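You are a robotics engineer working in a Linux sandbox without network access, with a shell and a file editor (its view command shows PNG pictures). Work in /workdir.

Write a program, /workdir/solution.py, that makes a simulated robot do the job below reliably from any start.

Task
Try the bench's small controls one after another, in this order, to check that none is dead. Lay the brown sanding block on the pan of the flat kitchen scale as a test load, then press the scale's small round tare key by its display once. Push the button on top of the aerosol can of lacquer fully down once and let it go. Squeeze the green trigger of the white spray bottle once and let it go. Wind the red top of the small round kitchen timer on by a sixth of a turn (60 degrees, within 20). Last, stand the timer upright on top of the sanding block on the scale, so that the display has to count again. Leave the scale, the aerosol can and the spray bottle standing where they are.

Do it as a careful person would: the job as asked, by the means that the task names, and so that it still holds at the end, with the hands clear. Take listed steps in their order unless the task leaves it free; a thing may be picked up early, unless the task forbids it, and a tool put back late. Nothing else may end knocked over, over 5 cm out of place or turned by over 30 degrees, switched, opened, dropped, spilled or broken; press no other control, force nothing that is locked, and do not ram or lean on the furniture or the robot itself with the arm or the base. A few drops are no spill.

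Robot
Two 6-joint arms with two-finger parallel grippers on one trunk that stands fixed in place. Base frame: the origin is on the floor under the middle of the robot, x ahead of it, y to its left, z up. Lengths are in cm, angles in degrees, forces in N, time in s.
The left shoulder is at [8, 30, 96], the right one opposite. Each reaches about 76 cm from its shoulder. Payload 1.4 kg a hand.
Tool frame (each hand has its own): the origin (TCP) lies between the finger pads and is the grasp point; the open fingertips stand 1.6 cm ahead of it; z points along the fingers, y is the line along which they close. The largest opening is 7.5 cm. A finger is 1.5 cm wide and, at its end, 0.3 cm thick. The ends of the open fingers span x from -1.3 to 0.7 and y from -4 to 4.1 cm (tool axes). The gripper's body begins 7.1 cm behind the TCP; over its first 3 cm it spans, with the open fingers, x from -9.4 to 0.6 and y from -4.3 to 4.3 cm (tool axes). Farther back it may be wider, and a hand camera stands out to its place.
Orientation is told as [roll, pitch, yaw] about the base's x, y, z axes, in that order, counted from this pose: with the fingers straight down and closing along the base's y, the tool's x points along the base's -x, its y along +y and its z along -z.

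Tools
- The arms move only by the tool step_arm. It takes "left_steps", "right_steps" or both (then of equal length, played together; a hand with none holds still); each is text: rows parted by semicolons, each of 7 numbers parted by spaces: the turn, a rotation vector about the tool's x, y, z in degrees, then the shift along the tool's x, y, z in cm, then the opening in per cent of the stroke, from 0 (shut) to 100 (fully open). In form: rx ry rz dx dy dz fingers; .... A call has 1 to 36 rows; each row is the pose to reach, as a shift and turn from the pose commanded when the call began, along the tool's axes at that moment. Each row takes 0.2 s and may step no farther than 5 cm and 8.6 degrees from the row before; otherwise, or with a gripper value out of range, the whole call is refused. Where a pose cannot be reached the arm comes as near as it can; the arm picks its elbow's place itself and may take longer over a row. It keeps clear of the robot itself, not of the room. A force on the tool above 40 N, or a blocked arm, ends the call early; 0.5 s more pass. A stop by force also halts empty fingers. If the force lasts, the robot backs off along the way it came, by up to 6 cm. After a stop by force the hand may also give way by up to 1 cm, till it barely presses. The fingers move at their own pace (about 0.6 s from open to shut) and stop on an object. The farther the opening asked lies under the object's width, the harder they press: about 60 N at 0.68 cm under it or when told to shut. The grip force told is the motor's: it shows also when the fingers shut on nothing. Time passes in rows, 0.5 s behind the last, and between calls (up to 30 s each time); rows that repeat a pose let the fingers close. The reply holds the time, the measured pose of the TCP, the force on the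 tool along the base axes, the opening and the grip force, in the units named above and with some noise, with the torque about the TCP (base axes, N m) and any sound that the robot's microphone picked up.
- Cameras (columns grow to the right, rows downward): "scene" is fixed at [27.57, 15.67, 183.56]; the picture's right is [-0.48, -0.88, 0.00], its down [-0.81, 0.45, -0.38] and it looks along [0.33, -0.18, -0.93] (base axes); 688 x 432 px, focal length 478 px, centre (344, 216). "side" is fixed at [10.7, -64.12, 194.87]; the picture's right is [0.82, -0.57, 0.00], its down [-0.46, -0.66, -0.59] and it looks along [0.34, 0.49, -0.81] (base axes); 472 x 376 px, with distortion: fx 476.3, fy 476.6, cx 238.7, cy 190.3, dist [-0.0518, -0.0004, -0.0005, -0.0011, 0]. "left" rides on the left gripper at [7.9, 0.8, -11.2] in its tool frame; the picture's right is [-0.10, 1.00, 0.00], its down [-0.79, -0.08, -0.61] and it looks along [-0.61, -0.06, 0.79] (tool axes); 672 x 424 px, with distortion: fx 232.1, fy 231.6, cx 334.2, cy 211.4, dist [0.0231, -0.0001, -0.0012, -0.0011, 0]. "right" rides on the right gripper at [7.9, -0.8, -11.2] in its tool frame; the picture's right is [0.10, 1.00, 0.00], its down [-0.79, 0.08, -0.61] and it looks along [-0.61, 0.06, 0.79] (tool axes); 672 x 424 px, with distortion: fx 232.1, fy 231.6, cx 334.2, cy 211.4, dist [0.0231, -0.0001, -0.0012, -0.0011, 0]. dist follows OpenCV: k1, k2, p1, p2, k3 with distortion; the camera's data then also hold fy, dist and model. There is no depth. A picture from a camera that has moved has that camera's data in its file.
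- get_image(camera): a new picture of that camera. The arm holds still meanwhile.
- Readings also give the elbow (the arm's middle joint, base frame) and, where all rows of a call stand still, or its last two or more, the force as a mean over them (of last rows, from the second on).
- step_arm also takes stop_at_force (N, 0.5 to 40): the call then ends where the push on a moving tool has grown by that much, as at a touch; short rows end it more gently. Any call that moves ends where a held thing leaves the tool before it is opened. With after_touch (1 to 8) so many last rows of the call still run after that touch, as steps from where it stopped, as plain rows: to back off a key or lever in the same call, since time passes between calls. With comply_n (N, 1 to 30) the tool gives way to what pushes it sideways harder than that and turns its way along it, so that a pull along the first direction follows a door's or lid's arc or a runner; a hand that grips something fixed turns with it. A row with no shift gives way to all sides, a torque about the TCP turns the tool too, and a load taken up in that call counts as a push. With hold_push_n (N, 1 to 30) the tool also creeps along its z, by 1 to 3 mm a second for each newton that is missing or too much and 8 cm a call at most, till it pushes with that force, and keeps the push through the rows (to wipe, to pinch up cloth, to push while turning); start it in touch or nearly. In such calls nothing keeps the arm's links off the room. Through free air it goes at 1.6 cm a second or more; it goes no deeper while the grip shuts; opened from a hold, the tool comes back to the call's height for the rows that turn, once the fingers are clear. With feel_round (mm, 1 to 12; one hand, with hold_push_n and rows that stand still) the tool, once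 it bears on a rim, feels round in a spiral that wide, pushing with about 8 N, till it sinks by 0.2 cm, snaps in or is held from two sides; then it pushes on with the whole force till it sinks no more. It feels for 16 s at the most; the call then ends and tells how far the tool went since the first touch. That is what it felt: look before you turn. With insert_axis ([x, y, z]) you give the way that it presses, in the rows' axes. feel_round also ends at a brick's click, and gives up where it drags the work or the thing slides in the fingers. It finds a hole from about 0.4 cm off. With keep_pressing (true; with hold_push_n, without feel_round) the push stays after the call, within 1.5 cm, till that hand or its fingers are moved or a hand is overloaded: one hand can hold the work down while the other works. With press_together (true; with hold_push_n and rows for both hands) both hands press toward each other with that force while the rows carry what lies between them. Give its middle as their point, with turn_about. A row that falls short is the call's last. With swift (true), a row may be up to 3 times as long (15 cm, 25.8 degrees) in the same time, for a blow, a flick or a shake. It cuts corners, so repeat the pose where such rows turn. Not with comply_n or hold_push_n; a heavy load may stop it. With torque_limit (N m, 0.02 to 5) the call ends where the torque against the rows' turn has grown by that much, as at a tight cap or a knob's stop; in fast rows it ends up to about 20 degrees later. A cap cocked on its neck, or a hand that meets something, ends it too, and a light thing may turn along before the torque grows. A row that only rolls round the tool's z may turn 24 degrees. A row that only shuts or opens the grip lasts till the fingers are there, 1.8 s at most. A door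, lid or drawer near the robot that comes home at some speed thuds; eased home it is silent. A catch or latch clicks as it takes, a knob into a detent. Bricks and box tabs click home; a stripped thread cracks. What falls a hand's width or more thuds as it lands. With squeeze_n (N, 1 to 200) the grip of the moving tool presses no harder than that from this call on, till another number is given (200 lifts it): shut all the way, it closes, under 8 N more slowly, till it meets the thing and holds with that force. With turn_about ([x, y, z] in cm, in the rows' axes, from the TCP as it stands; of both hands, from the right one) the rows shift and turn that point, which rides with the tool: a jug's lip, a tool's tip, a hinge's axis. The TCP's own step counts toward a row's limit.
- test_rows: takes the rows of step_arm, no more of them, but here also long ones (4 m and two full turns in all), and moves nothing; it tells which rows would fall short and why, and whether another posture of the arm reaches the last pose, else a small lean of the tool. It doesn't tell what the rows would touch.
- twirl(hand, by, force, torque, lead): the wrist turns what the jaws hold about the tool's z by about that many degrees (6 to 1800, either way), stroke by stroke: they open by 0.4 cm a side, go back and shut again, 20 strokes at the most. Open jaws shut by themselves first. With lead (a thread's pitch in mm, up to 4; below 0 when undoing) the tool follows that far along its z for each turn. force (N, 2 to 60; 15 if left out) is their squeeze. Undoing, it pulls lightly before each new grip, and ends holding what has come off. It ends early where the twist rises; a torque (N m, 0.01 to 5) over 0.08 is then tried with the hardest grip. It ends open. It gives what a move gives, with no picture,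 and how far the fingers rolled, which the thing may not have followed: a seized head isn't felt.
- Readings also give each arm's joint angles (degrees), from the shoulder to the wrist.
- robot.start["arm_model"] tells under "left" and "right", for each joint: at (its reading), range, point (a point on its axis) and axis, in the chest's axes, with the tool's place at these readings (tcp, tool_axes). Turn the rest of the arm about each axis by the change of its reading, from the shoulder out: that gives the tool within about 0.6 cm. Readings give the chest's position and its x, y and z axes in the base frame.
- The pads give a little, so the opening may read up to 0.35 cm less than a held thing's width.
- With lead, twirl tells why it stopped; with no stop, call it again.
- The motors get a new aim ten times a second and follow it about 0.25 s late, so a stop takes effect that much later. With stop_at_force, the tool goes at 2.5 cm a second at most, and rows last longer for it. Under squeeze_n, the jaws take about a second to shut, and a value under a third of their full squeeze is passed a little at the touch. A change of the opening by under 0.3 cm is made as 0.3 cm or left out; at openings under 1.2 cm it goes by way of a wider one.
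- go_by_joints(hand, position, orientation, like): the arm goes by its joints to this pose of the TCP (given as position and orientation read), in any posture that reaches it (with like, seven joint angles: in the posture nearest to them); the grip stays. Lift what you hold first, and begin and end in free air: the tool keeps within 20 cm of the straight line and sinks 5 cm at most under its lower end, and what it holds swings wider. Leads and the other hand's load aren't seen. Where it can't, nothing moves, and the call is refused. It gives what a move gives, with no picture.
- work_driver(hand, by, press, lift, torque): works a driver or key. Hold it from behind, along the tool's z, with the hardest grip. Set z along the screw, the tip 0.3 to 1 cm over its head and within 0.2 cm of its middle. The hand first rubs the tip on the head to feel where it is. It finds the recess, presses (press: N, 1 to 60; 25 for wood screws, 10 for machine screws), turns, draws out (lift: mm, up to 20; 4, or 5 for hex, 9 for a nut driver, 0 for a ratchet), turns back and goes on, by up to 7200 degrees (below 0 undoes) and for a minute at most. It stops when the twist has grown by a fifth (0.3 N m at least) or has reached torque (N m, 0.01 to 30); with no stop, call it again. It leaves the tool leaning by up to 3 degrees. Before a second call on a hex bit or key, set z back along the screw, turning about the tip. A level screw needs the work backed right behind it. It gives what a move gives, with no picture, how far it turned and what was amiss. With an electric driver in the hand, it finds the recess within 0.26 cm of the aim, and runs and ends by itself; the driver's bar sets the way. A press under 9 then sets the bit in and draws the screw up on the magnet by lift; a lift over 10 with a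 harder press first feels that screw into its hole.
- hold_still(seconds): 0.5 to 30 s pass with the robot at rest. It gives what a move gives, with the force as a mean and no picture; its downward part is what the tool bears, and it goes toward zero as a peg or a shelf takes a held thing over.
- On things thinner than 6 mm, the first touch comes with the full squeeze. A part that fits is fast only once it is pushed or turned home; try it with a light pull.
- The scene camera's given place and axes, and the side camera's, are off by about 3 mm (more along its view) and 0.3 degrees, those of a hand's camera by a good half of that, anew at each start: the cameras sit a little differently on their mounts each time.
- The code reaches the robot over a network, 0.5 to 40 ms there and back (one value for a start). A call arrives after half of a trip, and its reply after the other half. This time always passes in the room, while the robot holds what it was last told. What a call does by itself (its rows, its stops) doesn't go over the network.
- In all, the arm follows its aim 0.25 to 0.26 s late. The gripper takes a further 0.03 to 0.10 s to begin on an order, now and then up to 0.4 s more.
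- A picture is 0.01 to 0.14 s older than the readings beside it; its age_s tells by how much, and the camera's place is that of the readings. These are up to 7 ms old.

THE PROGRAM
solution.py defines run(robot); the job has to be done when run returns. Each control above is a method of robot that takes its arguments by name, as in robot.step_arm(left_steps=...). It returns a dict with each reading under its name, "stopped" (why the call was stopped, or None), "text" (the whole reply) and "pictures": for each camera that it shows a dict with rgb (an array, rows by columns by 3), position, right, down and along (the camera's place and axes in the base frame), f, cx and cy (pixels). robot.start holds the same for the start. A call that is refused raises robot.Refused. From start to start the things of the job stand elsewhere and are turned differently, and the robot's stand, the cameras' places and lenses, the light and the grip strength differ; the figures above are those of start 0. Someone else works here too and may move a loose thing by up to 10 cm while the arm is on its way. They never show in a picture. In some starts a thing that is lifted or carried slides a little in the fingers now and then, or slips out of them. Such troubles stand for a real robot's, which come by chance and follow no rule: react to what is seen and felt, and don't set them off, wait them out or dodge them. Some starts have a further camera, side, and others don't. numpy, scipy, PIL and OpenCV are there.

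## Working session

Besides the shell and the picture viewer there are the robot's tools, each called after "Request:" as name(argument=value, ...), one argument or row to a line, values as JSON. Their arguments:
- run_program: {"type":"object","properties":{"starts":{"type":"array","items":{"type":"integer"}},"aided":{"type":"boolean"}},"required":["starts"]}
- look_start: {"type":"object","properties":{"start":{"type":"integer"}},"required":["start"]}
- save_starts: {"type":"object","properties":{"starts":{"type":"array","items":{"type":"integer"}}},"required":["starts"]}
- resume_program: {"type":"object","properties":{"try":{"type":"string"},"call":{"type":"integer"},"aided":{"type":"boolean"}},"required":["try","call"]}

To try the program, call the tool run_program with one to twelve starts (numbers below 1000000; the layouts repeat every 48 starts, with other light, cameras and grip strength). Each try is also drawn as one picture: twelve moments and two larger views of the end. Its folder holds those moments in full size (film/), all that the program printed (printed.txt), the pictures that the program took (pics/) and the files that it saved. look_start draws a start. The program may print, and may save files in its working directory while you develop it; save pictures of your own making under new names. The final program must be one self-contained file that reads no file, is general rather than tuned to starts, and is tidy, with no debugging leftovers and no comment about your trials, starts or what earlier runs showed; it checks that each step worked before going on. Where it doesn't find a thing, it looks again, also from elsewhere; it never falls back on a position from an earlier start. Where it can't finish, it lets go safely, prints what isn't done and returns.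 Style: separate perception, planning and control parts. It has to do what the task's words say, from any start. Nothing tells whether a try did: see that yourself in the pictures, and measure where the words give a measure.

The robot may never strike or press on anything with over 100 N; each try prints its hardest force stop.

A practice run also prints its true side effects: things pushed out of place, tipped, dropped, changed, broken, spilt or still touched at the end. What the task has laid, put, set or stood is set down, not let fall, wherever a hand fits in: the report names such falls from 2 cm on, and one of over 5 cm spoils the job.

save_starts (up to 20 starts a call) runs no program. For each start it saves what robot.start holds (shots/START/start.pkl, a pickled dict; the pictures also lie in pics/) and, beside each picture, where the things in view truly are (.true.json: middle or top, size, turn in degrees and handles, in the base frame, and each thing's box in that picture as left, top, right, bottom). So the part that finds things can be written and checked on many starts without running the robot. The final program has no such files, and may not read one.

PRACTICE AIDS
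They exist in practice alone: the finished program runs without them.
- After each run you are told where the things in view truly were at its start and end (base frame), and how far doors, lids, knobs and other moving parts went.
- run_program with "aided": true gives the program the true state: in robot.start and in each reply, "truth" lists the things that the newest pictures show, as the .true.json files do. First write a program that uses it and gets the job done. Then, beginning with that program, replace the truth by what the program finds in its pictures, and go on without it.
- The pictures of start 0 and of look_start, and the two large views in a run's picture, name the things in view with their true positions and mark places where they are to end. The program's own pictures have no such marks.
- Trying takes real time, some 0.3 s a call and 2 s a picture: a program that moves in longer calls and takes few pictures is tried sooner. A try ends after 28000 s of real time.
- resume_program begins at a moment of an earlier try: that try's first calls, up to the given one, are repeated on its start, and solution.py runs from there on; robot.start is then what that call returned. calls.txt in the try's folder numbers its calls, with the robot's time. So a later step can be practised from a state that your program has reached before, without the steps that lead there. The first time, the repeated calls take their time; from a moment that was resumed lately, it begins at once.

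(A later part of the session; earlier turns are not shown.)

```bash
cd /workdir; wc -l src/*.py; cat src/a_head.py src/b_models.py src/c_arm.py
```

```text
  131 src/a_head.py
  182 src/b_models.py
  136 src/c_arm.py
  259 src/d_perc.py
  190 src/e_eyes.py
  322 src/f_plan.py
  147 src/g_control.py
  287 src/h_job.py
 1654 total
"""Bench check: load and tare the scale, try the can and the sprayer, wind the timer.

Lengths are in cm, angles in degrees and forces in N. A pose is a 4 x 4 matrix
in the base frame. The parts are: geometry, the models of the things and of the
hand, perception, planning, control, and last the job itself.
"""
import contextlib
import functools
import itertools
from dataclasses import dataclass

import cv2
import numpy as np
from scipy.linalg import block_diag
from scipy.ndimage import gaussian_filter1d, minimum_filter1d
from scipy.sparse.csgraph import dijkstra
from scipy.spatial.transform import Rotation

HANDS = ("left", "right")
UP = np.array([0.0, 0.0, 1.0])


class Failure(Exception):
    """A step that cannot be done as things stand."""


# =============================================================================
# Geometry
# =============================================================================

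FINGERS_DOWN = np.diag([-1.0, 1.0, -1.0])


def unit(v):
    return v / (np.linalg.norm(v, axis=-1, keepdims=True) + 1e-12)


def dot(a, b):
    return np.sum(a * b, axis=-1)


def wrap(angle):
    return (angle + 180.0) % 360.0 - 180.0


def rotation(vector):
    """Rotation matrix (or matrices) of a rotation vector."""
    return Rotation.from_rotvec(np.array(vector, float), degrees=True).as_matrix()


def rotation_vector(matrix):
    return Rotation.from_matrix(matrix[..., :3, :3]).as_rotvec(degrees=True)


def pose(position=(0, 0, 0), axes=np.eye(3)):
    result = np.eye(4)
    result[:3, :3], result[:3, 3] = axes, position
    return result


def inverse(a):
    return np.linalg.inv(a)


def transform(a, points):
    """Points carried by a pose; or a list of points, by each of a list of poses."""
    shift = a[:3, 3] if a.ndim == 2 else a[:, None, :3, 3]
    return np.asarray(points, float) @ np.swapaxes(a[..., :3, :3], -1, -2) + shift


def shifted(a, by):
    """The pose moved along the base axes."""
    return pose(by) @ a


def turned(a, vector, about):
    """The pose turned by a rotation vector (base axes) about a point."""
    return pose(about, rotation(vector)) @ pose(-np.asarray(about, float)) @ a


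def nudged(a, change, about):
    """The pose shifted by the first half of change and turned by the second."""
    return shifted(turned(a, change[3:], about), change[:3])


def change_between(a, b):
    return np.concatenate([b[..., :3, 3] - a[..., :3, 3], rotation_vector(b @ inverse(a))], axis=-1)


def travel(a, b):
    """How far it is between two poses, with a turn counted by the way of a point 20 cm out."""
    change = change_between(a, b)
    return np.hypot(np.linalg.norm(change[..., :3], axis=-1),
                    20 * np.radians(np.linalg.norm(change[..., 3:], axis=-1)))


def between(a, b, fractions):
    """Poses on the straight way from a to b."""
    changes = np.outer(fractions, change_between(a, b))
    poses = np.tile(a, (len(changes), 1, 1))
    poses[:, :3, 3] += changes[:, :3]
    poses[:, :3, :3] = rotation(changes[:, 3:]) @ a[:3, :3]
    return poses


def standing(position, yaw):
    return pose(position, rotation(UP * yaw))


def yaw_of(a):
    return np.degrees(np.arctan2(a[1, 0], a[0, 0]))


def lean_of(a):
    return np.degrees(np.arccos(np.clip(a[2, 2], -1, 1)))


def bearing(vector):
    return np.degrees(np.arctan2(vector[1], vector[0]))


def read_pose(readings, hand):
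    turn = Rotation.from_euler("xyz", readings[f"{hand}_orientation"], degrees=True)
    return pose(readings[f"{hand}_position"], turn.as_matrix() @ FINGERS_DOWN)


def tool_axes(azimuth, tilt):
    """Fingers raised by tilt from straight down toward azimuth, closing level."""
    return rotation(UP * azimuth) @ rotation([0, -tilt, 0]) @ FINGERS_DOWN


# =============================================================================
# Models of the things (own frame: origin under the middle, z up)
# =============================================================================

BENCH_TOP = 80.0
COLOURS = ("cork", "red", "teal", "lcd", "spot", "dark", "plain")


def level(z, half_x, half_y=None, corner=None, x=0.0, y=0.0):
    """A level outline: a circle, or a rectangle with rounded corners."""
    half_y = half_x if half_y is None else half_y
    corner = min(half_x, half_y) if corner is None else corner
    angle = np.radians(np.arange(7.5, 360, 15))
    way = np.c_[np.cos(angle), np.sin(angle)]
    xy = np.sign(way) * [half_x - corner, half_y - corner] + 1.004 * corner * way + [x, y]
    return np.c_[xy, np.full(len(xy), z)]


def loft(*parts):
    """Edges of a closed solid, given as outlines from the bottom up with a colour between each two.

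    Each row holds a point on the rim of a coloured face, the rim's direction, the
    normals of the face and of its neighbour, the way out of the face, the length
    that the point stands for, the colour, and whether the neighbour's colour differs.
    """
    outlines, colours = list(parts[::2]), list(parts[1::2])
    shrunk = [o.mean(0) + 1e-3 * (o - o.mean(0)) for o in (outlines[0], outlines[-1])]
    v = np.array([shrunk[0], *outlines, shrunk[1]])
    colours = [colours[0], *colours, colours[-1]]
    quads = np.stack([v[:-1], np.roll(v[:-1], -1, 1), np.roll(v[1:], -1, 1), v[1:]], 2)
    normals = unit(np.cross(quads[:, :, 2] - quads[:, :, 0], quads[:, :, 3] - quads[:, :, 1]))
    rows = []
    for i, j in np.ndindex(quads.shape[:2]):
        for side, (di, dj) in enumerate([(-1, 0), (0, 1), (1, 0), (0, -1)]):
            if colours[i] is None or not 0 <= i + di < len(quads):
                continue
            normal, other = normals[i, j], normals[i + di, (j + dj) % quads.shape[1]]
            differs = colours[i] != "plain" and colours[i + di] not in (None, colours[i])
            if not differs and normal @ other > 0.9999:
                continue
            a, b = quads[i, j, side], quads[i, j, (side + 1) % 4]
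            length = np.linalg.norm(b - a)
            count = int(np.ceil(length / 0.6))
            for k in range(count):
                rows.append([*(a + (b - a) * (k + 0.5) / count), *unit(b - a), *normal, *other,
                             *unit(np.cross(b - a, normal)), length / count,
                             COLOURS.index(colours[i]), differs])
    return np.array(rows)


@dataclass
class Model:
    edges: list       # what a camera sees of it: lofts
    prisms: list      # what a hand must keep clear of: x, y, half x, half y, corner, bottom, top
    marks: list       # coloured patches to search for: colour, place, width
    symmetry: float   # the turn after which it looks the same; 0 for a round thing

    def __post_init__(self):
        self.edges = np.concatenate(self.edges)


BLOCK_SIZE = np.array([11.0, 6.2, 3.0])
TIMER_RADIUS, TIMER_HEIGHT = 3.1, 6.4
DIAL_GRIP_HEIGHT = 4.5  # fingertips down to here hold the dial and miss the body
PAN, PAN_SIZE = np.array([1.8, 0.0, 1.8]), np.array([14.0, 14.6])
TARE_KEY = np.array([-8.6, -5.5, 2.1])
DISPLAY = np.array([-8.6, 0.0, 1.8])
CAN_BUTTON = np.array([0.0, 0.0, 19.9])
TRIGGER_GRIP = np.array([0.0, -1.55, 20.0])  # midway between trigger and neck, low enough to miss the head

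MODELS = {
    "scale": Model(
        [loft(level(1.25, 10.9, 8.37, 2.0), "plain", level(1.8, 10.9, 8.37, 2.0)),
         loft(level(1.8, 0.89, x=-8.6, y=-5.5), "dark", level(1.97, 0.89, x=-8.6, y=-5.5)),
         loft(level(1.8, 1.18, 2.98, 0.02, x=-8.6), "lcd", level(1.82, 1.18, 2.98, 0.02, x=-8.6))],
        [(0, 0, 11, 8.5, 2.0, 0, 1.8), (-8.6, -5.5, 0.9, 0.9, 0.9, 0, 2.1)],
        [("spot", TARE_KEY, 1.8), ("lcd", DISPLAY, 3.0)], 360),
    "block": Model(
        [loft(level(0.3, 5.45, 3.06, 0.35), "cork", level(2.7, 5.45, 3.06, 0.35), "cork",
              level(3.0, 5.1, 2.7, 0.35))],
        [(0, 0, 5.5, 3.1, 0, 0, 3.0)], [("cork", (0, 0, 2.0), 6.0)], 180),
    "timer": Model(
        [loft(level(0, 3.1), "plain", level(3.4, 3.12), "plain", level(5.07, 3.0), "red", level(5.42, 3.0),
              "red", level(5.85, 2.73), "red", level(6.44, 1.0))],
        [(0, 0, 3.1, 3.1, 3.1, 0, TIMER_HEIGHT)], [("red", (0, 0, 5.8), 5.0)], 0),
    "can": Model(
        [loft(level(0, 3.27), "plain", level(12.85, 3.27), "teal", level(15.11, 3.27), "plain",
              level(16.5, 2.97), "plain", level(17.3, 1.97), "plain", level(18, 1.51)),
         loft(level(18.6, 0.8), "plain", level(19.85, 0.8))],
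        [(0, 0, 3.3, 3.3, 3.3, 0, 16.5), (0, 0, 2.4, 2.4, 2.4, 0, 18.0), (0, 0, 0.8, 0.8, 0.8, 0, 19.9)],
        [("teal", (0, 0, 14.5), 2.5), ("spot", (0, 0, 16.0), 6.0)], 0),
    "bottle": Model(
        [loft(level(0, 2.6, 5.4), "plain", level(9.5, 2.6, 5.4), "plain", level(12, 2.6, 4.48), "plain",
              level(14, 2.4, 3.44), "plain", level(16, 1.85, 2.4), "plain", level(18, 1.39), "plain",
              level(20.75, 1.39), "teal", level(20.77, 1.54), "teal", level(22.43, 1.54), None,
              level(24, 0.96)),
         loft(level(20.08, 0.56, 0.27, 0.1, y=-4.2), "teal", level(22, 0.56, 0.27, 0.1, y=-4.4), "teal",
              level(24.4, 0.56, 0.27, 0.1, y=-3.76), None, level(24.6, 0.56, 0.27, 0.1, y=-3.76)),
         loft(level(25.28, 0.7, 0.5, 0.1, y=-5.3), "teal", level(26.56, 0.7, 0.5, 0.1, y=-5.3)),
         loft(level(24.3, 1.2, 4.2, 0.3, y=-0.2), None, level(24.4, 1.2, 4.2, 0.3, y=-0.2), "plain",
              level(26.2, 1.2, 3.95, 0.3, y=-0.45), "plain", level(26.9, 1.0, 3.45, 0.3, y=-0.85))],
        [(0, 0, 2.9, 5.5, 2.6, 0, 12.0), (0, 0, 2.6, 4.5, 2.4, 0, 14.5), (0, 0, 2.3, 3.2, 2.3, 0, 17.0),
         (0, 0, 1.6, 1.6, 1.6, 0, 22.5), (0, -4.2, 0.6, 0.5, 0, 20.0, 24.0), (0, -0.1, 1.3, 4.4, 0.3, 23.5, 27.0),
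         (0, 3.0, 1.3, 1.3, 0, 22.4, 24.0), (0, -5.2, 0.7, 0.7, 0, 25.2, 26.6)],
        [("teal", (0, 0, 21.7), 2.0), ("teal", (0, -5.3, 26.0), 1.5)], 360),
    "stamp": Model(
        [loft(level(0.45, 1.41, 3.02, 0.1), "cork", level(1.95, 1.41, 3.02, 0.1)),
         loft(level(3.5, 0.6), None, level(4.5, 0.6), "cork", level(6.3, 1.38), "cork", level(7.2, 1.38),
              "cork", level(7.6, 1.1))],
        [(0, 0, 1.5, 3.1, 0, 0, 2.2), (0, 0, 0.9, 0.9, 0.9, 0, 5.0), (0, 0, 1.5, 1.5, 1.5, 5.0, 7.8)],
        [("cork", (0, 0, 3.5), 3.0)], 180),
}
THINGS = tuple(MODELS)
NEEDED = set(THINGS) - {"stamp"}  # the stamp only has to be kept clear of
CARRIED = {"scale": ("block", "timer"), "block": ("timer",)}  # what may rest on a thing
WEIGHTS = {"block": 0.7, "timer": 1.8}
SEATS = {"block": ("scale", PAN, np.array([2.5, 2.5, 1.0])),  # where a thing is to end, and its leeway there
         "timer": ("block", BLOCK_SIZE * UP, np.array([2.2, 1.2, 1.0]))}


def distances(name, place, points, limit=10.0):
    """How far points lie outside a thing's prisms (below zero inside), up to a limit."""
    prisms = np.array(MODELS[name].prisms).reshape(-1, 7)
    local = transform(inverse(place), points)
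    bounds = np.r_[(np.abs(prisms[:, :2]) + prisms[:, 2:4]).max(0, initial=0), prisms[:, 6].max(initial=0)]
    near = np.all(np.abs(local) < bounds + limit, axis=-1)
    x, y, z = local[near].reshape(-1, 3).T[..., None]
    middle_x, middle_y, half_x, half_y, corner, bottom, top = prisms.T
    dx, dy = np.abs(x - middle_x) - half_x + corner, np.abs(y - middle_y) - half_y + corner
    aside = np.hypot(dx.clip(0), dy.clip(0)) + np.maximum(dx, dy).clip(None, 0) - corner
    above = np.maximum(z - top, bottom - z)
    outside = np.hypot(aside.clip(0), above.clip(0)) + np.maximum(aside, above).clip(None, 0)
    result = np.full(near.shape, float(limit))
    result[near] = outside.min(1, initial=limit)
    return result


# The hand, in its tool frame. A finger is told from its root to its tip by rows of:
# z, x of its back and front edges, y of its inner and outer faces (fingers shut).
STROKE = 7.5
TIP, TIP_RADIUS = np.array([0.1, 0.0, 1.0]), 0.55  # centre and radius of the fingers' round end
FINGER_EDGE = np.array([0.85, 0.0, -0.5])         # a point on their straight front edge
FINGER = np.array([(-6.3, -9.4, 0.85, 0.25, 2.25),
                   (-5.3, -6.5, 0.85, 0.2, 2.25),
                   (-3.0, -4.05, 0.85, 0.1, 1.18),
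                   (-1.6, -2.73, 0.85, 0.0, 0.6),
                   (0.0, -1.71, 0.85, 0.0, 0.32),
                   (1.2, -0.65, 0.7, 0.0, 0.23),
                   (1.38, -0.44, 0.4, 0.0, 0.2)])


def finger_loft(side):
    outlines = [level(z, (front - back) / 2, (outer - inner) / 2, 0.03, (front + back) / 2,
                      side * (STROKE + outer + inner) / 2) for z, back, front, inner, outer in FINGER[1:]]
    return loft(outlines[0], None, *[part for o in outlines[1:] for part in (o, "dark")][:-1])


MODELS["open fingers"] = Model([finger_loft(-1), finger_loft(1)], [], [], 360)


@functools.lru_cache(maxsize=None)
def finger_balls(opening):
    """Balls (centre, radius) that fill both fingers."""
    balls = []
    for z in (1.1, 0.4, -0.4, -1.2, -2.1, -3.1, -4.3, -5.7):
        back, front, inner, outer = (np.interp(z, FINGER[:, 0], column) for column in FINGER.T[1:])
        radius = max(0.45, (outer - inner) / 2)
        count = int(np.ceil((front - back) / (1.7 * radius)))
        for x, side in itertools.product(np.linspace(back + radius, front - radius, count), (-1, 1)):
            balls.append((x, side * (opening + inner + outer) / 2, z, radius))
    return np.array(balls)


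def palm_balls(hand):
    """Balls that fill the gripper's body, and its camera on the stalk."""
    side = 0.8 if hand == "left" else -0.8
    return np.array([*[(x, y, -7.8, 1.4) for x in (-8.3, -5.7, -3.1, -0.5) for y in (-3.2, -1.1, 1.1, 3.2)],
                     *[(-4.3, 0, z, 3.2) for z in (-10.5, -13.5, -16.7)], (-8.2, 0, -9.3, 1.9),
                     *[(x, side * x / 8, -11.7, 0.8) for x in (-0.5, 1.0, 2.5, 4.0, 5.5)],
                     (8.0, side, -11.7, 1.7)])


# =============================================================================
# Model of an arm
# =============================================================================

def signed_angle(a, b, axis):
    """The angle about an axis from a to b."""
    return np.degrees(np.arctan2(dot(np.cross(a, b), axis), dot(a, b) - dot(a, axis) * dot(b, axis)))


def spun(axis, angles, vectors):
    return (rotation(np.outer(angles, axis)) @ vectors[..., None])[..., 0]


class Arm:
    """Kinematics of one arm, for many postures (rows of six joint angles) at a time.

    The true posture is the motors' reading plus offsets, which are learnt from the hand's camera.
    The wrist's offsets are large and lasting, but with the arm at HOME its TCP is read true.
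    """

    JOINTS = [0, 1, 3, 4, 5, 6]
    HOME = np.array([0.0, 0.0, 90.0, 90.0, 90.0, 0.0])
    WRIST = np.array([0.0, 0.0, 0.0, 1.0, 1.0, 1.0])
    STIFFNESS = np.array([80.0, 80.0, 80.0, 10.0, 10.0, 10.0])  # N m per radian
    LASTING = np.array([0.7, 0.7, 0.7, 1.0, 1.0, 1.0])          # the offsets' share that is kept from look to look
    WANDER = np.array([0.2, 0.25, 0.3, 0.5, 0.5, 0.5])          # and what comes anew

    def __init__(self, start, hand):
        model = {key: np.array(value, float) for key, value in start["arm_model"][hand].items()}
        chest = pose(start["chest position"], np.array(start["chest axes"]).T)
        self.zero, self.limits = model["at"][self.JOINTS], model["range"][self.JOINTS]
        self.points = transform(chest, model["point"][self.JOINTS])
        self.axes = unit(model["axis"][self.JOINTS] @ chest[:3, :3].T)
        self.tool = chest @ pose(model["tcp"], Rotation.from_matrix(model["tool_axes"].T).as_matrix())
        self.wrist = self.points[4] + dot(self.points[5] - self.points[4], self.axes[4]) * self.axes[4]
        upper, fore = np.diff(self.points[1:4], axis=0)
        self.straight = self.zero[2] - signed_angle(upper, fore, self.axes[1])
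        self.palm = palm_balls(hand)
        motor = self.wrist + 6.5 * unit(self.points[4] - self.wrist)
        self.limbs = [(1, np.linspace(*self.points[1:3], 6)[2:], 4.8),
                      (2, np.linspace(*self.points[2:4], 7), 4.5), (3, np.array([motor]), 4.2)]
        self.offsets, self.doubt = np.zeros(6), np.diag((4.5 * self.WRIST) ** 2)
        self.shift = np.zeros(3)  # of the whole arm, making up for the wrist's offsets

    def links(self, postures):
        """How each of the six links has moved from where the model gives it."""
        change = np.atleast_2d(postures) - self.zero
        links = np.tile(np.eye(4), (len(change), 6, 1, 1))
        turns = rotation((change[..., None] * self.axes).reshape(-1, 3)).reshape(-1, 6, 3, 3)
        links[..., :3, :3] = turns
        links[..., :3, 3] = self.points - (turns @ self.points[..., None])[..., 0]
        links[:, 0, :3, 3] += self.shift
        for k in range(1, 6):
            links[:, k] = links[:, k - 1] @ links[:, k]
        return links

    def poses(self, postures):
        return self.links(postures)[:, 5] @ self.tool

    def postures(self, poses):
        """The postures that reach the poses; NaN where a pose is too far."""
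        motion = shifted(np.reshape(poses, (-1, 4, 4)), -self.shift) @ inverse(self.tool)
        base, shoulder, elbow, bend = self.points[:4]
        swing_axis, pitch_axis, _, _, side_axis, roll_axis = self.axes
        wrist = motion[:, :3, :3] @ self.wrist + motion[:, :3, 3]
        swing = signed_angle(self.wrist - base, wrist - base, swing_axis)
        wrist = base + spun(swing_axis, -swing, wrist - base)
        ahead, aside = (spun(swing_axis, -swing, motion[:, :3, :3] @ v) for v in (roll_axis, side_axis))
        pitch = signed_angle(roll_axis, ahead, pitch_axis)
        ahead, aside = spun(pitch_axis, -pitch, ahead), spun(pitch_axis, -pitch, aside)
        side = signed_angle(roll_axis, ahead, side_axis)
        roll = signed_angle(side_axis, spun(side_axis, -side, aside), roll_axis)
        span = wrist - spun(pitch_axis, pitch, self.wrist - bend) - shoulder
        upper, fore = elbow - shoulder, bend - elbow
        cosine = (dot(span, span) - upper @ upper - fore @ fore) / 2 / np.sqrt((upper @ upper) * (fore @ fore))
        fold = np.degrees(np.arccos(cosine.clip(-1, 1))) + self.straight - self.zero[2]
        lift = signed_angle(upper + spun(pitch_axis, fold, fore), span, pitch_axis)
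        result = self.zero + np.c_[swing, lift, fold, pitch - lift - fold, side, roll]
        result[:, [0, 3, 5]] = wrap(result[:, [0, 3, 5]])
        result[np.abs(cosine) > 1] = np.nan
        return result

    def slack(self, postures):
        """Degrees left to the nearest joint limit or to a stretched elbow."""
        read = postures - self.offsets
        room = np.minimum(read - self.limits[:, 0], self.limits[:, 1] - read)
        room[:, 2] = np.minimum(room[:, 2], (np.minimum(read, postures)[:, 2] - self.straight - 12) / 2)
        return np.nan_to_num(room.min(1), nan=-90.0)

    def balls(self, postures, opening):
        """Centres (for each posture) and radii of the balls that fill the arm, the palm and last the fingers."""
        links = self.links(postures)
        hand = np.concatenate([self.palm, finger_balls(round(opening, 1))])
        groups = [(links[:, k], centres, np.full(len(centres), radius)) for k, centres, radius in self.limbs]
        groups.append((links[:, 5] @ self.tool, hand[:, :3], hand[:, 3]))
        return (np.concatenate([transform(link, centres) for link, centres, _ in groups], axis=1),
                np.concatenate([radii for _, _, radii in groups]))

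    def jacobian(self, posture, at):
        """How a point on the hand shifts, and the hand turns, for a degree of each joint."""
        links = self.links(posture)[0]
        axes = (links[:, :3, :3] @ self.axes[..., None])[..., 0]
        points = (links[:, :3, :3] @ self.points[..., None])[..., 0] + links[:, :3, 3]
        return np.c_[np.radians(np.cross(axes, at - points)), axes].T

    def strain(self, posture, force, at):
        """How far past a posture the soft joints must be commanded to exert a force at a point."""
        torque = np.degrees(force @ self.jacobian(posture, at)[:3]) / 100
        return np.degrees(torque / self.STIFFNESS)

    def sensitivity(self, posture):
        """How the hand's true pose changes for a degree of each offset."""
        here, home = (self.jacobian(q, self.poses(q)[0, :3, 3]) for q in (posture, self.HOME))
        here[:3] -= home[:3] * self.WRIST
        return here

    def pose_doubt(self, posture):
        """Covariance of the hand's true pose."""
        sensitivity = self.sensitivity(posture)
        return sensitivity @ self.doubt @ sensitivity.T + np.diag(1e-4 * np.ones(6))

    def age(self):
        """Lets what was learnt at the last look fade."""
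        self.offsets = self.LASTING * self.offsets
        self.doubt = np.outer(self.LASTING, self.LASTING) * self.doubt + np.diag(self.WANDER ** 2)

    def learn(self, reading, seen, doubt):
        """Corrects the offsets: with the motors at this reading, the hand was seen at a pose."""
        for _ in range(3):
            posture = reading + self.offsets
            undo = np.linalg.pinv(self.sensitivity(posture), rcond=0.01)
            self.offsets = self.offsets + undo @ change_between(self.poses(posture)[0], seen)
            read, true = self.poses([self.HOME, self.HOME + self.WRIST * self.offsets])[:, :3, 3]
            self.shift = read - true
        self.doubt = undo @ doubt @ undo.T
```

```bash
cd /workdir; cat src/d_perc.py
```

```text
# =============================================================================
# Perception
# =============================================================================

# Doubts of a pose: standard deviations of its shift along and its turn about the base axes.
FIXED = np.full(6, 1e-4)
RESTING = np.array([0.3, 0.3, 0.03, 0.1, 0.1, 2.0])
LOOSE = np.array([1.0, 1.0, 1.0, 5.0, 5.0, 5.0])
SURE, LOST = 0.6, 0.45  # support of a thing that is taken as seen, and as gone


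def ramp(value, low, high):
    return np.clip((value - low) / (high - low), 0, 1)


def colour_maps(rgb):
    """For each of COLOURS, how strongly each pixel shows it; the last two follow the brightness."""
    image = cv2.GaussianBlur(rgb.astype(np.float32), (0, 0), 0.6)
    pixels = image[::3, ::3].reshape(-1, 3)
    pixels = pixels[(pixels.max(1) < 250) & (pixels.min(1) > 0.7 * pixels.max(1))]
    white = np.median(pixels[pixels.sum(1) >= np.median(pixels.sum(1))], axis=0)
    red, green, blue = np.moveaxis(image / white, -1, 0)
    grey = (red + green + blue) / 3 + 0.06
    around = cv2.morphologyEx(grey, cv2.MORPH_CLOSE, np.ones((61, 61), np.uint8))
    return np.stack([
        ramp(np.minimum(green - blue, 2 * (red - green)) / grey, 0.06, 0.30),
        ramp((red - 2 * green + blue) / grey, 0.15, 0.75) * ramp((red - blue) / grey, 0.0, 0.2),
        ramp((np.minimum(green, 1.2 * blue) - red) / grey, 0.12, 0.50),
        ramp((green - (red + blue) / 2) / grey, 0.015, 0.085),
        ramp(1 - grey / around, 0.1, 0.55),
        -3 * np.sqrt(grey), 5 * np.sqrt(grey)]).astype(np.float32)


def camera_of(picture):
    axes = np.array([picture["right"], picture["down"], picture["along"]], float).T
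    return pose(picture["position"], Rotation.from_matrix(axes).as_matrix())


class View:
    """A picture, its camera's pose, and the robot's balls (centre, radius) that hide things in it."""

    def __init__(self, picture, camera, balls=np.empty((0, 4))):
        self.maps = colour_maps(picture["rgb"])
        self.camera = camera
        self.focal = np.array([picture["f"], picture.get("fy", picture["f"])])
        self.centre = np.array([picture["cx"], picture["cy"]])
        self.distortion = np.array(picture.get("dist", np.zeros(5)), float)
        balls = balls[np.linalg.norm(balls[:, :3] - self.eye, axis=1) > balls[:, 3] + 2]
        self.balls = np.c_[transform(inverse(camera), balls[:, :3]), balls[:, 3] + 0.15]

    @property
    def eye(self):
        return self.camera[:3, 3]

    def project(self, points):
        local = (points - self.eye) @ self.camera[:3, :3]
        depth = np.maximum(local[..., 2], 1e-3)
        x, y = np.clip(local[..., 0] / depth, -3, 3), np.clip(local[..., 1] / depth, -3, 3)
        k1, k2, p1, p2, k3 = self.distortion
        r2 = x * x + y * y
        gain = 1 + r2 * (k1 + r2 * (k2 + r2 * k3))
        bent = np.stack([x * gain + 2 * p1 * x * y + p2 * (r2 + 2 * x * x),
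                         y * gain + 2 * p2 * x * y + p1 * (r2 + 2 * y * y)], -1)
        return np.where(r2[..., None] < 4, bent * self.focal + self.centre, -1e3)

    def at_height(self, pixels, z):
        """Where the rays through pixels meet a level plane; far away if they never do."""
        flat = cv2.undistortPoints(((pixels - self.centre) / self.focal)[None], np.eye(3), self.distortion)
        rays = np.c_[flat.reshape(-1, 2), np.ones(len(pixels))] @ self.camera[:3, :3].T
        reach = (z - self.eye[2]) / rays[:, 2:]
        return self.eye + np.where(reach > 0, reach, 1e4) * rays

    def shows(self, points):
        """Which points lie in the picture and not behind the robot."""
        pixels = self.project(points)
        inside = np.all((pixels > 3) & (pixels < np.array(self.maps.shape[:0:-1]) - 4), axis=-1)
        local = (points - self.eye) @ self.camera[:3, :3]
        along = unit(local) @ self.balls[:, :3].T
        aside = dot(self.balls[:, :3], self.balls[:, :3]) - along ** 2
        before = (along > 0) & (along < np.linalg.norm(local, axis=-1, keepdims=True))
        return inside & ~np.any(before & (aside < self.balls[:, 3] ** 2), axis=-1)

    def sample(self, colour, points):
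        """The colour maps (an index into COLOURS for each point) read at the points."""
        pixels = np.clip(self.project(points), 0, np.array(self.maps.shape[:0:-1]) - 1.001)
        u, v = np.moveaxis(pixels.astype(int), -1, 0)
        a, b = np.moveaxis(pixels % 1, -1, 0)
        maps = self.maps
        return ((maps[colour, v, u] * (1 - a) + maps[colour, v, u + 1] * a) * (1 - b)
                + (maps[colour, v + 1, u] * (1 - a) + maps[colour, v + 1, u + 1] * a) * b)


class Contour:
    """The edges that a thing at a place would show in a view, with other things about it."""

    def __init__(self, view, name, place, others=None):
        self.view = view
        edges = MODELS[name].edges
        sight = transform(inverse(place), view.eye) - edges[:, :3]
        facing, neighbour_facing = dot(edges[:, 6:9], sight) > 0, dot(edges[:, 9:12], sight) > 0
        chosen = facing & (~neighbour_facing | (edges[:, 17] > 0))
        edges, sight = edges[chosen], sight[chosen]
        own_rays = edges[:, None, :3] + unit(sight)[:, None] * np.arange(1, 10, 1.5)[:, None]
        edges = edges[distances(name, np.eye(4), own_rays).min(1) > -0.35]

        points = transform(place, edges[:, :3])
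        sight = points - view.eye
        across = np.cross(edges[:, 3:6] @ place[:3, :3].T, unit(sight))
        across *= np.sign(dot(across, edges[:, 12:15] @ place[:3, :3].T))[:, None]
        pixel = np.linalg.norm(sight, axis=1) / view.focal[0]
        pixel *= (unit(sight) @ view.camera[:3, 2]).clip(0.4) ** 1.5
        length = edges[:, 15] * np.linalg.norm(across, axis=1) / pixel

        seen = view.shows(points)
        for other, other_place in (others or {}).items():
            if other != name:
                rays = points[seen, None] - sight[seen, None] * np.geomspace(0.015, 0.8, 18)[:, None]
                seen[seen] = distances(other, other_place, rays, 0).min(1) >= 0
        self.in_sight = min(1.0, length[seen].sum() / min(length.sum() / 3 + 1e-9, 300))  # 1: enough to judge by
        self.points, self.outward = points[seen], unit(across[seen])
        self.pixel, self.length = pixel[seen], length[seen]
        self.colour = edges[seen, 16].astype(int)
        self.plain = self.colour == COLOURS.index("plain")

    def weights(self):
        """The points' shares of the contour, each colour in sight counting alike."""
        totals = np.bincount(self.colour, self.length, len(COLOURS))
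        weights = self.length / np.maximum(totals[self.colour], 30.0)
        return weights / max(weights.sum(), 1.0)

    def contrast(self, gap, moved):
        """For each set of moved points, how much more colour lies gap pixels inside than outside."""
        step = self.outward * (gap * self.pixel)[:, None]
        fall = self.view.sample(self.colour, moved - step) - self.view.sample(self.colour, moved + step)
        return np.where(self.plain, np.abs(fall), fall).clip(0, 0.8) @ self.weights()

    def search(self, reach):
        """Offset (pixels, outward) and strength of the likeliest edge near each point."""
        offsets = np.arange(-reach - 3, reach + 4.0)
        steps = offsets[None, :, None] * (self.outward * self.pixel[:, None])[:, None]
        line = self.view.sample(self.colour[:, None], self.points[:, None] + steps)
        fall = 0.6 * (line[:, 1:-3] - line[:, 3:-1]) + 0.4 * (line[:, :-4] - line[:, 4:])
        fall = np.where(self.plain[:, None], np.abs(fall), fall)
        offsets, before, here, after = offsets[3:-3], fall[:, :-2], fall[:, 1:-1], fall[:, 2:]
        peaks = np.where((here >= before) & (here > after), here.clip(0, 0.8), 0)
        best = np.argmax(peaks * np.exp(-0.5 * (offsets / reach) ** 2), axis=1)
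        pick = np.arange(len(best)), best
        bend = np.minimum(before[pick] - 2 * here[pick] + after[pick], -1e-6)
        fine = np.clip(0.5 * (before[pick] - after[pick]) / bend, -0.5, 0.5)
        return offsets[best] + fine, ramp(peaks[pick], 0.08, 0.3)

    def support(self):
        """The share of the contour that the picture bears out; less where little of it is in sight."""
        offset, strength = self.search(3)
        slack = np.maximum(1.0, 0.08 / self.pixel)
        borne_out = (strength * ramp(-np.abs(offset) / slack, -2.5, -1.2)) @ self.weights()
        return float(borne_out * self.in_sight)


def levers(contour, about):
    """By how many pixels the edges move outward for a change of pose about a point."""
    turning = np.radians(np.cross(contour.points - about, contour.outward))
    return np.c_[contour.outward, turning] / contour.pixel[:, None]


def refine(view, places, doubt, reaches, others=None, camera_doubt=np.diag(FIXED ** 2), pivot=None,
           camera_change=np.zeros(6)):
    """Fits the things' places, and within camera_doubt (a covariance) the camera, to a view's edges.

    The view's camera is corrected, turning about the pivot and beginning from camera_change.
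    Gives the fitted places and the covariance of the camera's pose that remains.
    """
    start = view.camera
    pivot = view.eye if pivot is None else pivot
    prior = block_diag(np.linalg.inv(camera_doubt), *[np.diag(doubt ** -2.0)] * len(places))
    change, information = np.r_[camera_change, np.zeros(6 * len(places))], prior
    fitted, view.camera = dict(places), nudged(start, camera_change, pivot)
    for reach in reaches if places else ():
        rows, offsets, weights = [], [], []
        for k, name in enumerate(places, 1):
            contour = Contour(view, name, fitted[name], others)
            offset, strength = contour.search(reach)
            row = np.zeros((len(offset), len(prior)))
            row[:, :6] = -levers(contour, pivot + change[:3])
            row[:, 6 * k:6 * k + 6] = levers(contour, fitted[name][:3, 3])
            rows.append(row)
            offsets.append(offset)
            weights.append(strength * contour.length * np.where(contour.plain, 0.03, 0.12))
        rows, offsets, weights = map(np.concatenate, (rows, offsets, weights))
        step = np.zeros(len(prior))
        for tolerance in np.geomspace(reach, max(reach / 3, 1.2), 5):
            weighted = rows.T * weights / (1 + ((offsets - rows @ step) / tolerance) ** 2) ** 2
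            information = weighted @ rows + prior
            step = np.linalg.solve(information, weighted @ offsets - prior @ change)
        change += step
        view.camera = nudged(start, change[:6], pivot)
        fitted = {name: nudged(places[name], change[6 * k:6 * k + 6], places[name][:3, 3])
                  for k, name in enumerate(places, 1)}
    return fitted, np.linalg.inv(information)[:6, :6]


def likeliest_change(view, places, others, doubt, pivot):
    """Tries many changes of the camera's pose, drawn from its doubt, for the best fit of the contours."""
    contours = [Contour(view, name, place, others) for name, place in places.items()]
    draws = np.random.default_rng(0).standard_normal((700, 6))
    draws[0] = 0
    root, best = np.linalg.cholesky(doubt), np.zeros(6)
    for spread, gap in ((1.3, 6), (0.5, 4), (0.2, 3)):
        trials = best + spread * draws
        changes = trials @ root.T
        turns = rotation(changes[:, 3:])
        score = -0.15 * dot(trials, trials)
        for contour in contours:
            moved = (contour.points - pivot - changes[:, None, :3]) @ turns + pivot
            score += contour.contrast(gap, moved) * np.sqrt(contour.length.sum())
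        best = trials[np.argmax(score)]
    return root @ best


def patches(view, colour, width, height, middle, allowed):
    """Allowed places at a height where the view shows patches of a colour, about as wide as given."""
    size = width * view.focal[0] / max(np.linalg.norm([*middle[:2], height] - view.eye), 12)
    strength = view.maps[COLOURS.index(colour)]
    blob = cv2.GaussianBlur(strength, (0, 0), size / 4) - 0.6 * cv2.GaussianBlur(strength, (0, 0), size * 0.7)
    peaks = (blob == cv2.dilate(blob, np.ones((int(size / 2) | 3,) * 2))) & (blob > 0.08)
    if not peaks.any():
        return []
    points = view.at_height(np.argwhere(peaks)[np.argsort(-blob[peaks]), ::-1], height)
    return points[allowed(points) & view.shows(points)][:10]


def find(view, name, middle, allowed, others, doubt=RESTING):
    """Searches a view for a thing whose foot is level with middle. Gives its support and place."""
    model = MODELS[name]
    guesses = []
    for colour, mark, width in model.marks:
        steps = np.linspace(-1, 1, 7) * max(1.0, width / 2)
        shifts = np.array(list(itertools.product(steps, steps, [0])))
        for point in patches(view, colour, width, middle[2] + mark[2], middle, allowed):
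            if not model.symmetry and colour == "teal":
                point = point + 2.5 * unit((point - view.eye) * [1, 1, 0])  # the band is seen on the near side
            for yaw in np.arange(0, max(model.symmetry, 1), 12):
                place = standing(point, yaw) @ pose(-np.array(mark, float))
                contour = Contour(view, name, place)
                if contour.in_sight > 0.75:
                    gap = max(2.5, 0.7 * (steps[1] - steps[0]) / np.median(contour.pixel))
                    scores = contour.contrast(gap, contour.points + shifts[:, None])
                    guesses.append((scores.max(), shifted(place, shifts[np.argmax(scores)]), int(gap)))
    results = [(0.0, None)]
    for _, place, gap in sorted(guesses, key=lambda guess: -guess[0])[:10]:
        for free, reaches in (([2, 2, 0, 0, 0, 12], (2 * gap + 2, gap + 2)), (0, (4, 3))):
            place = refine(view, {name: place}, np.maximum(doubt, free), reaches)[0][name]
        overlap = [distances(other, at, transform(place, [0, 0, 1.0])) for other, at in others.items()
                   if other != name]
        if min(overlap, default=1) > 0 and allowed(place[None, :3, 3])[0]:
            results.append((Contour(view, name, place, others).support(), place))
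    return max(results, key=lambda result: result[0])
```

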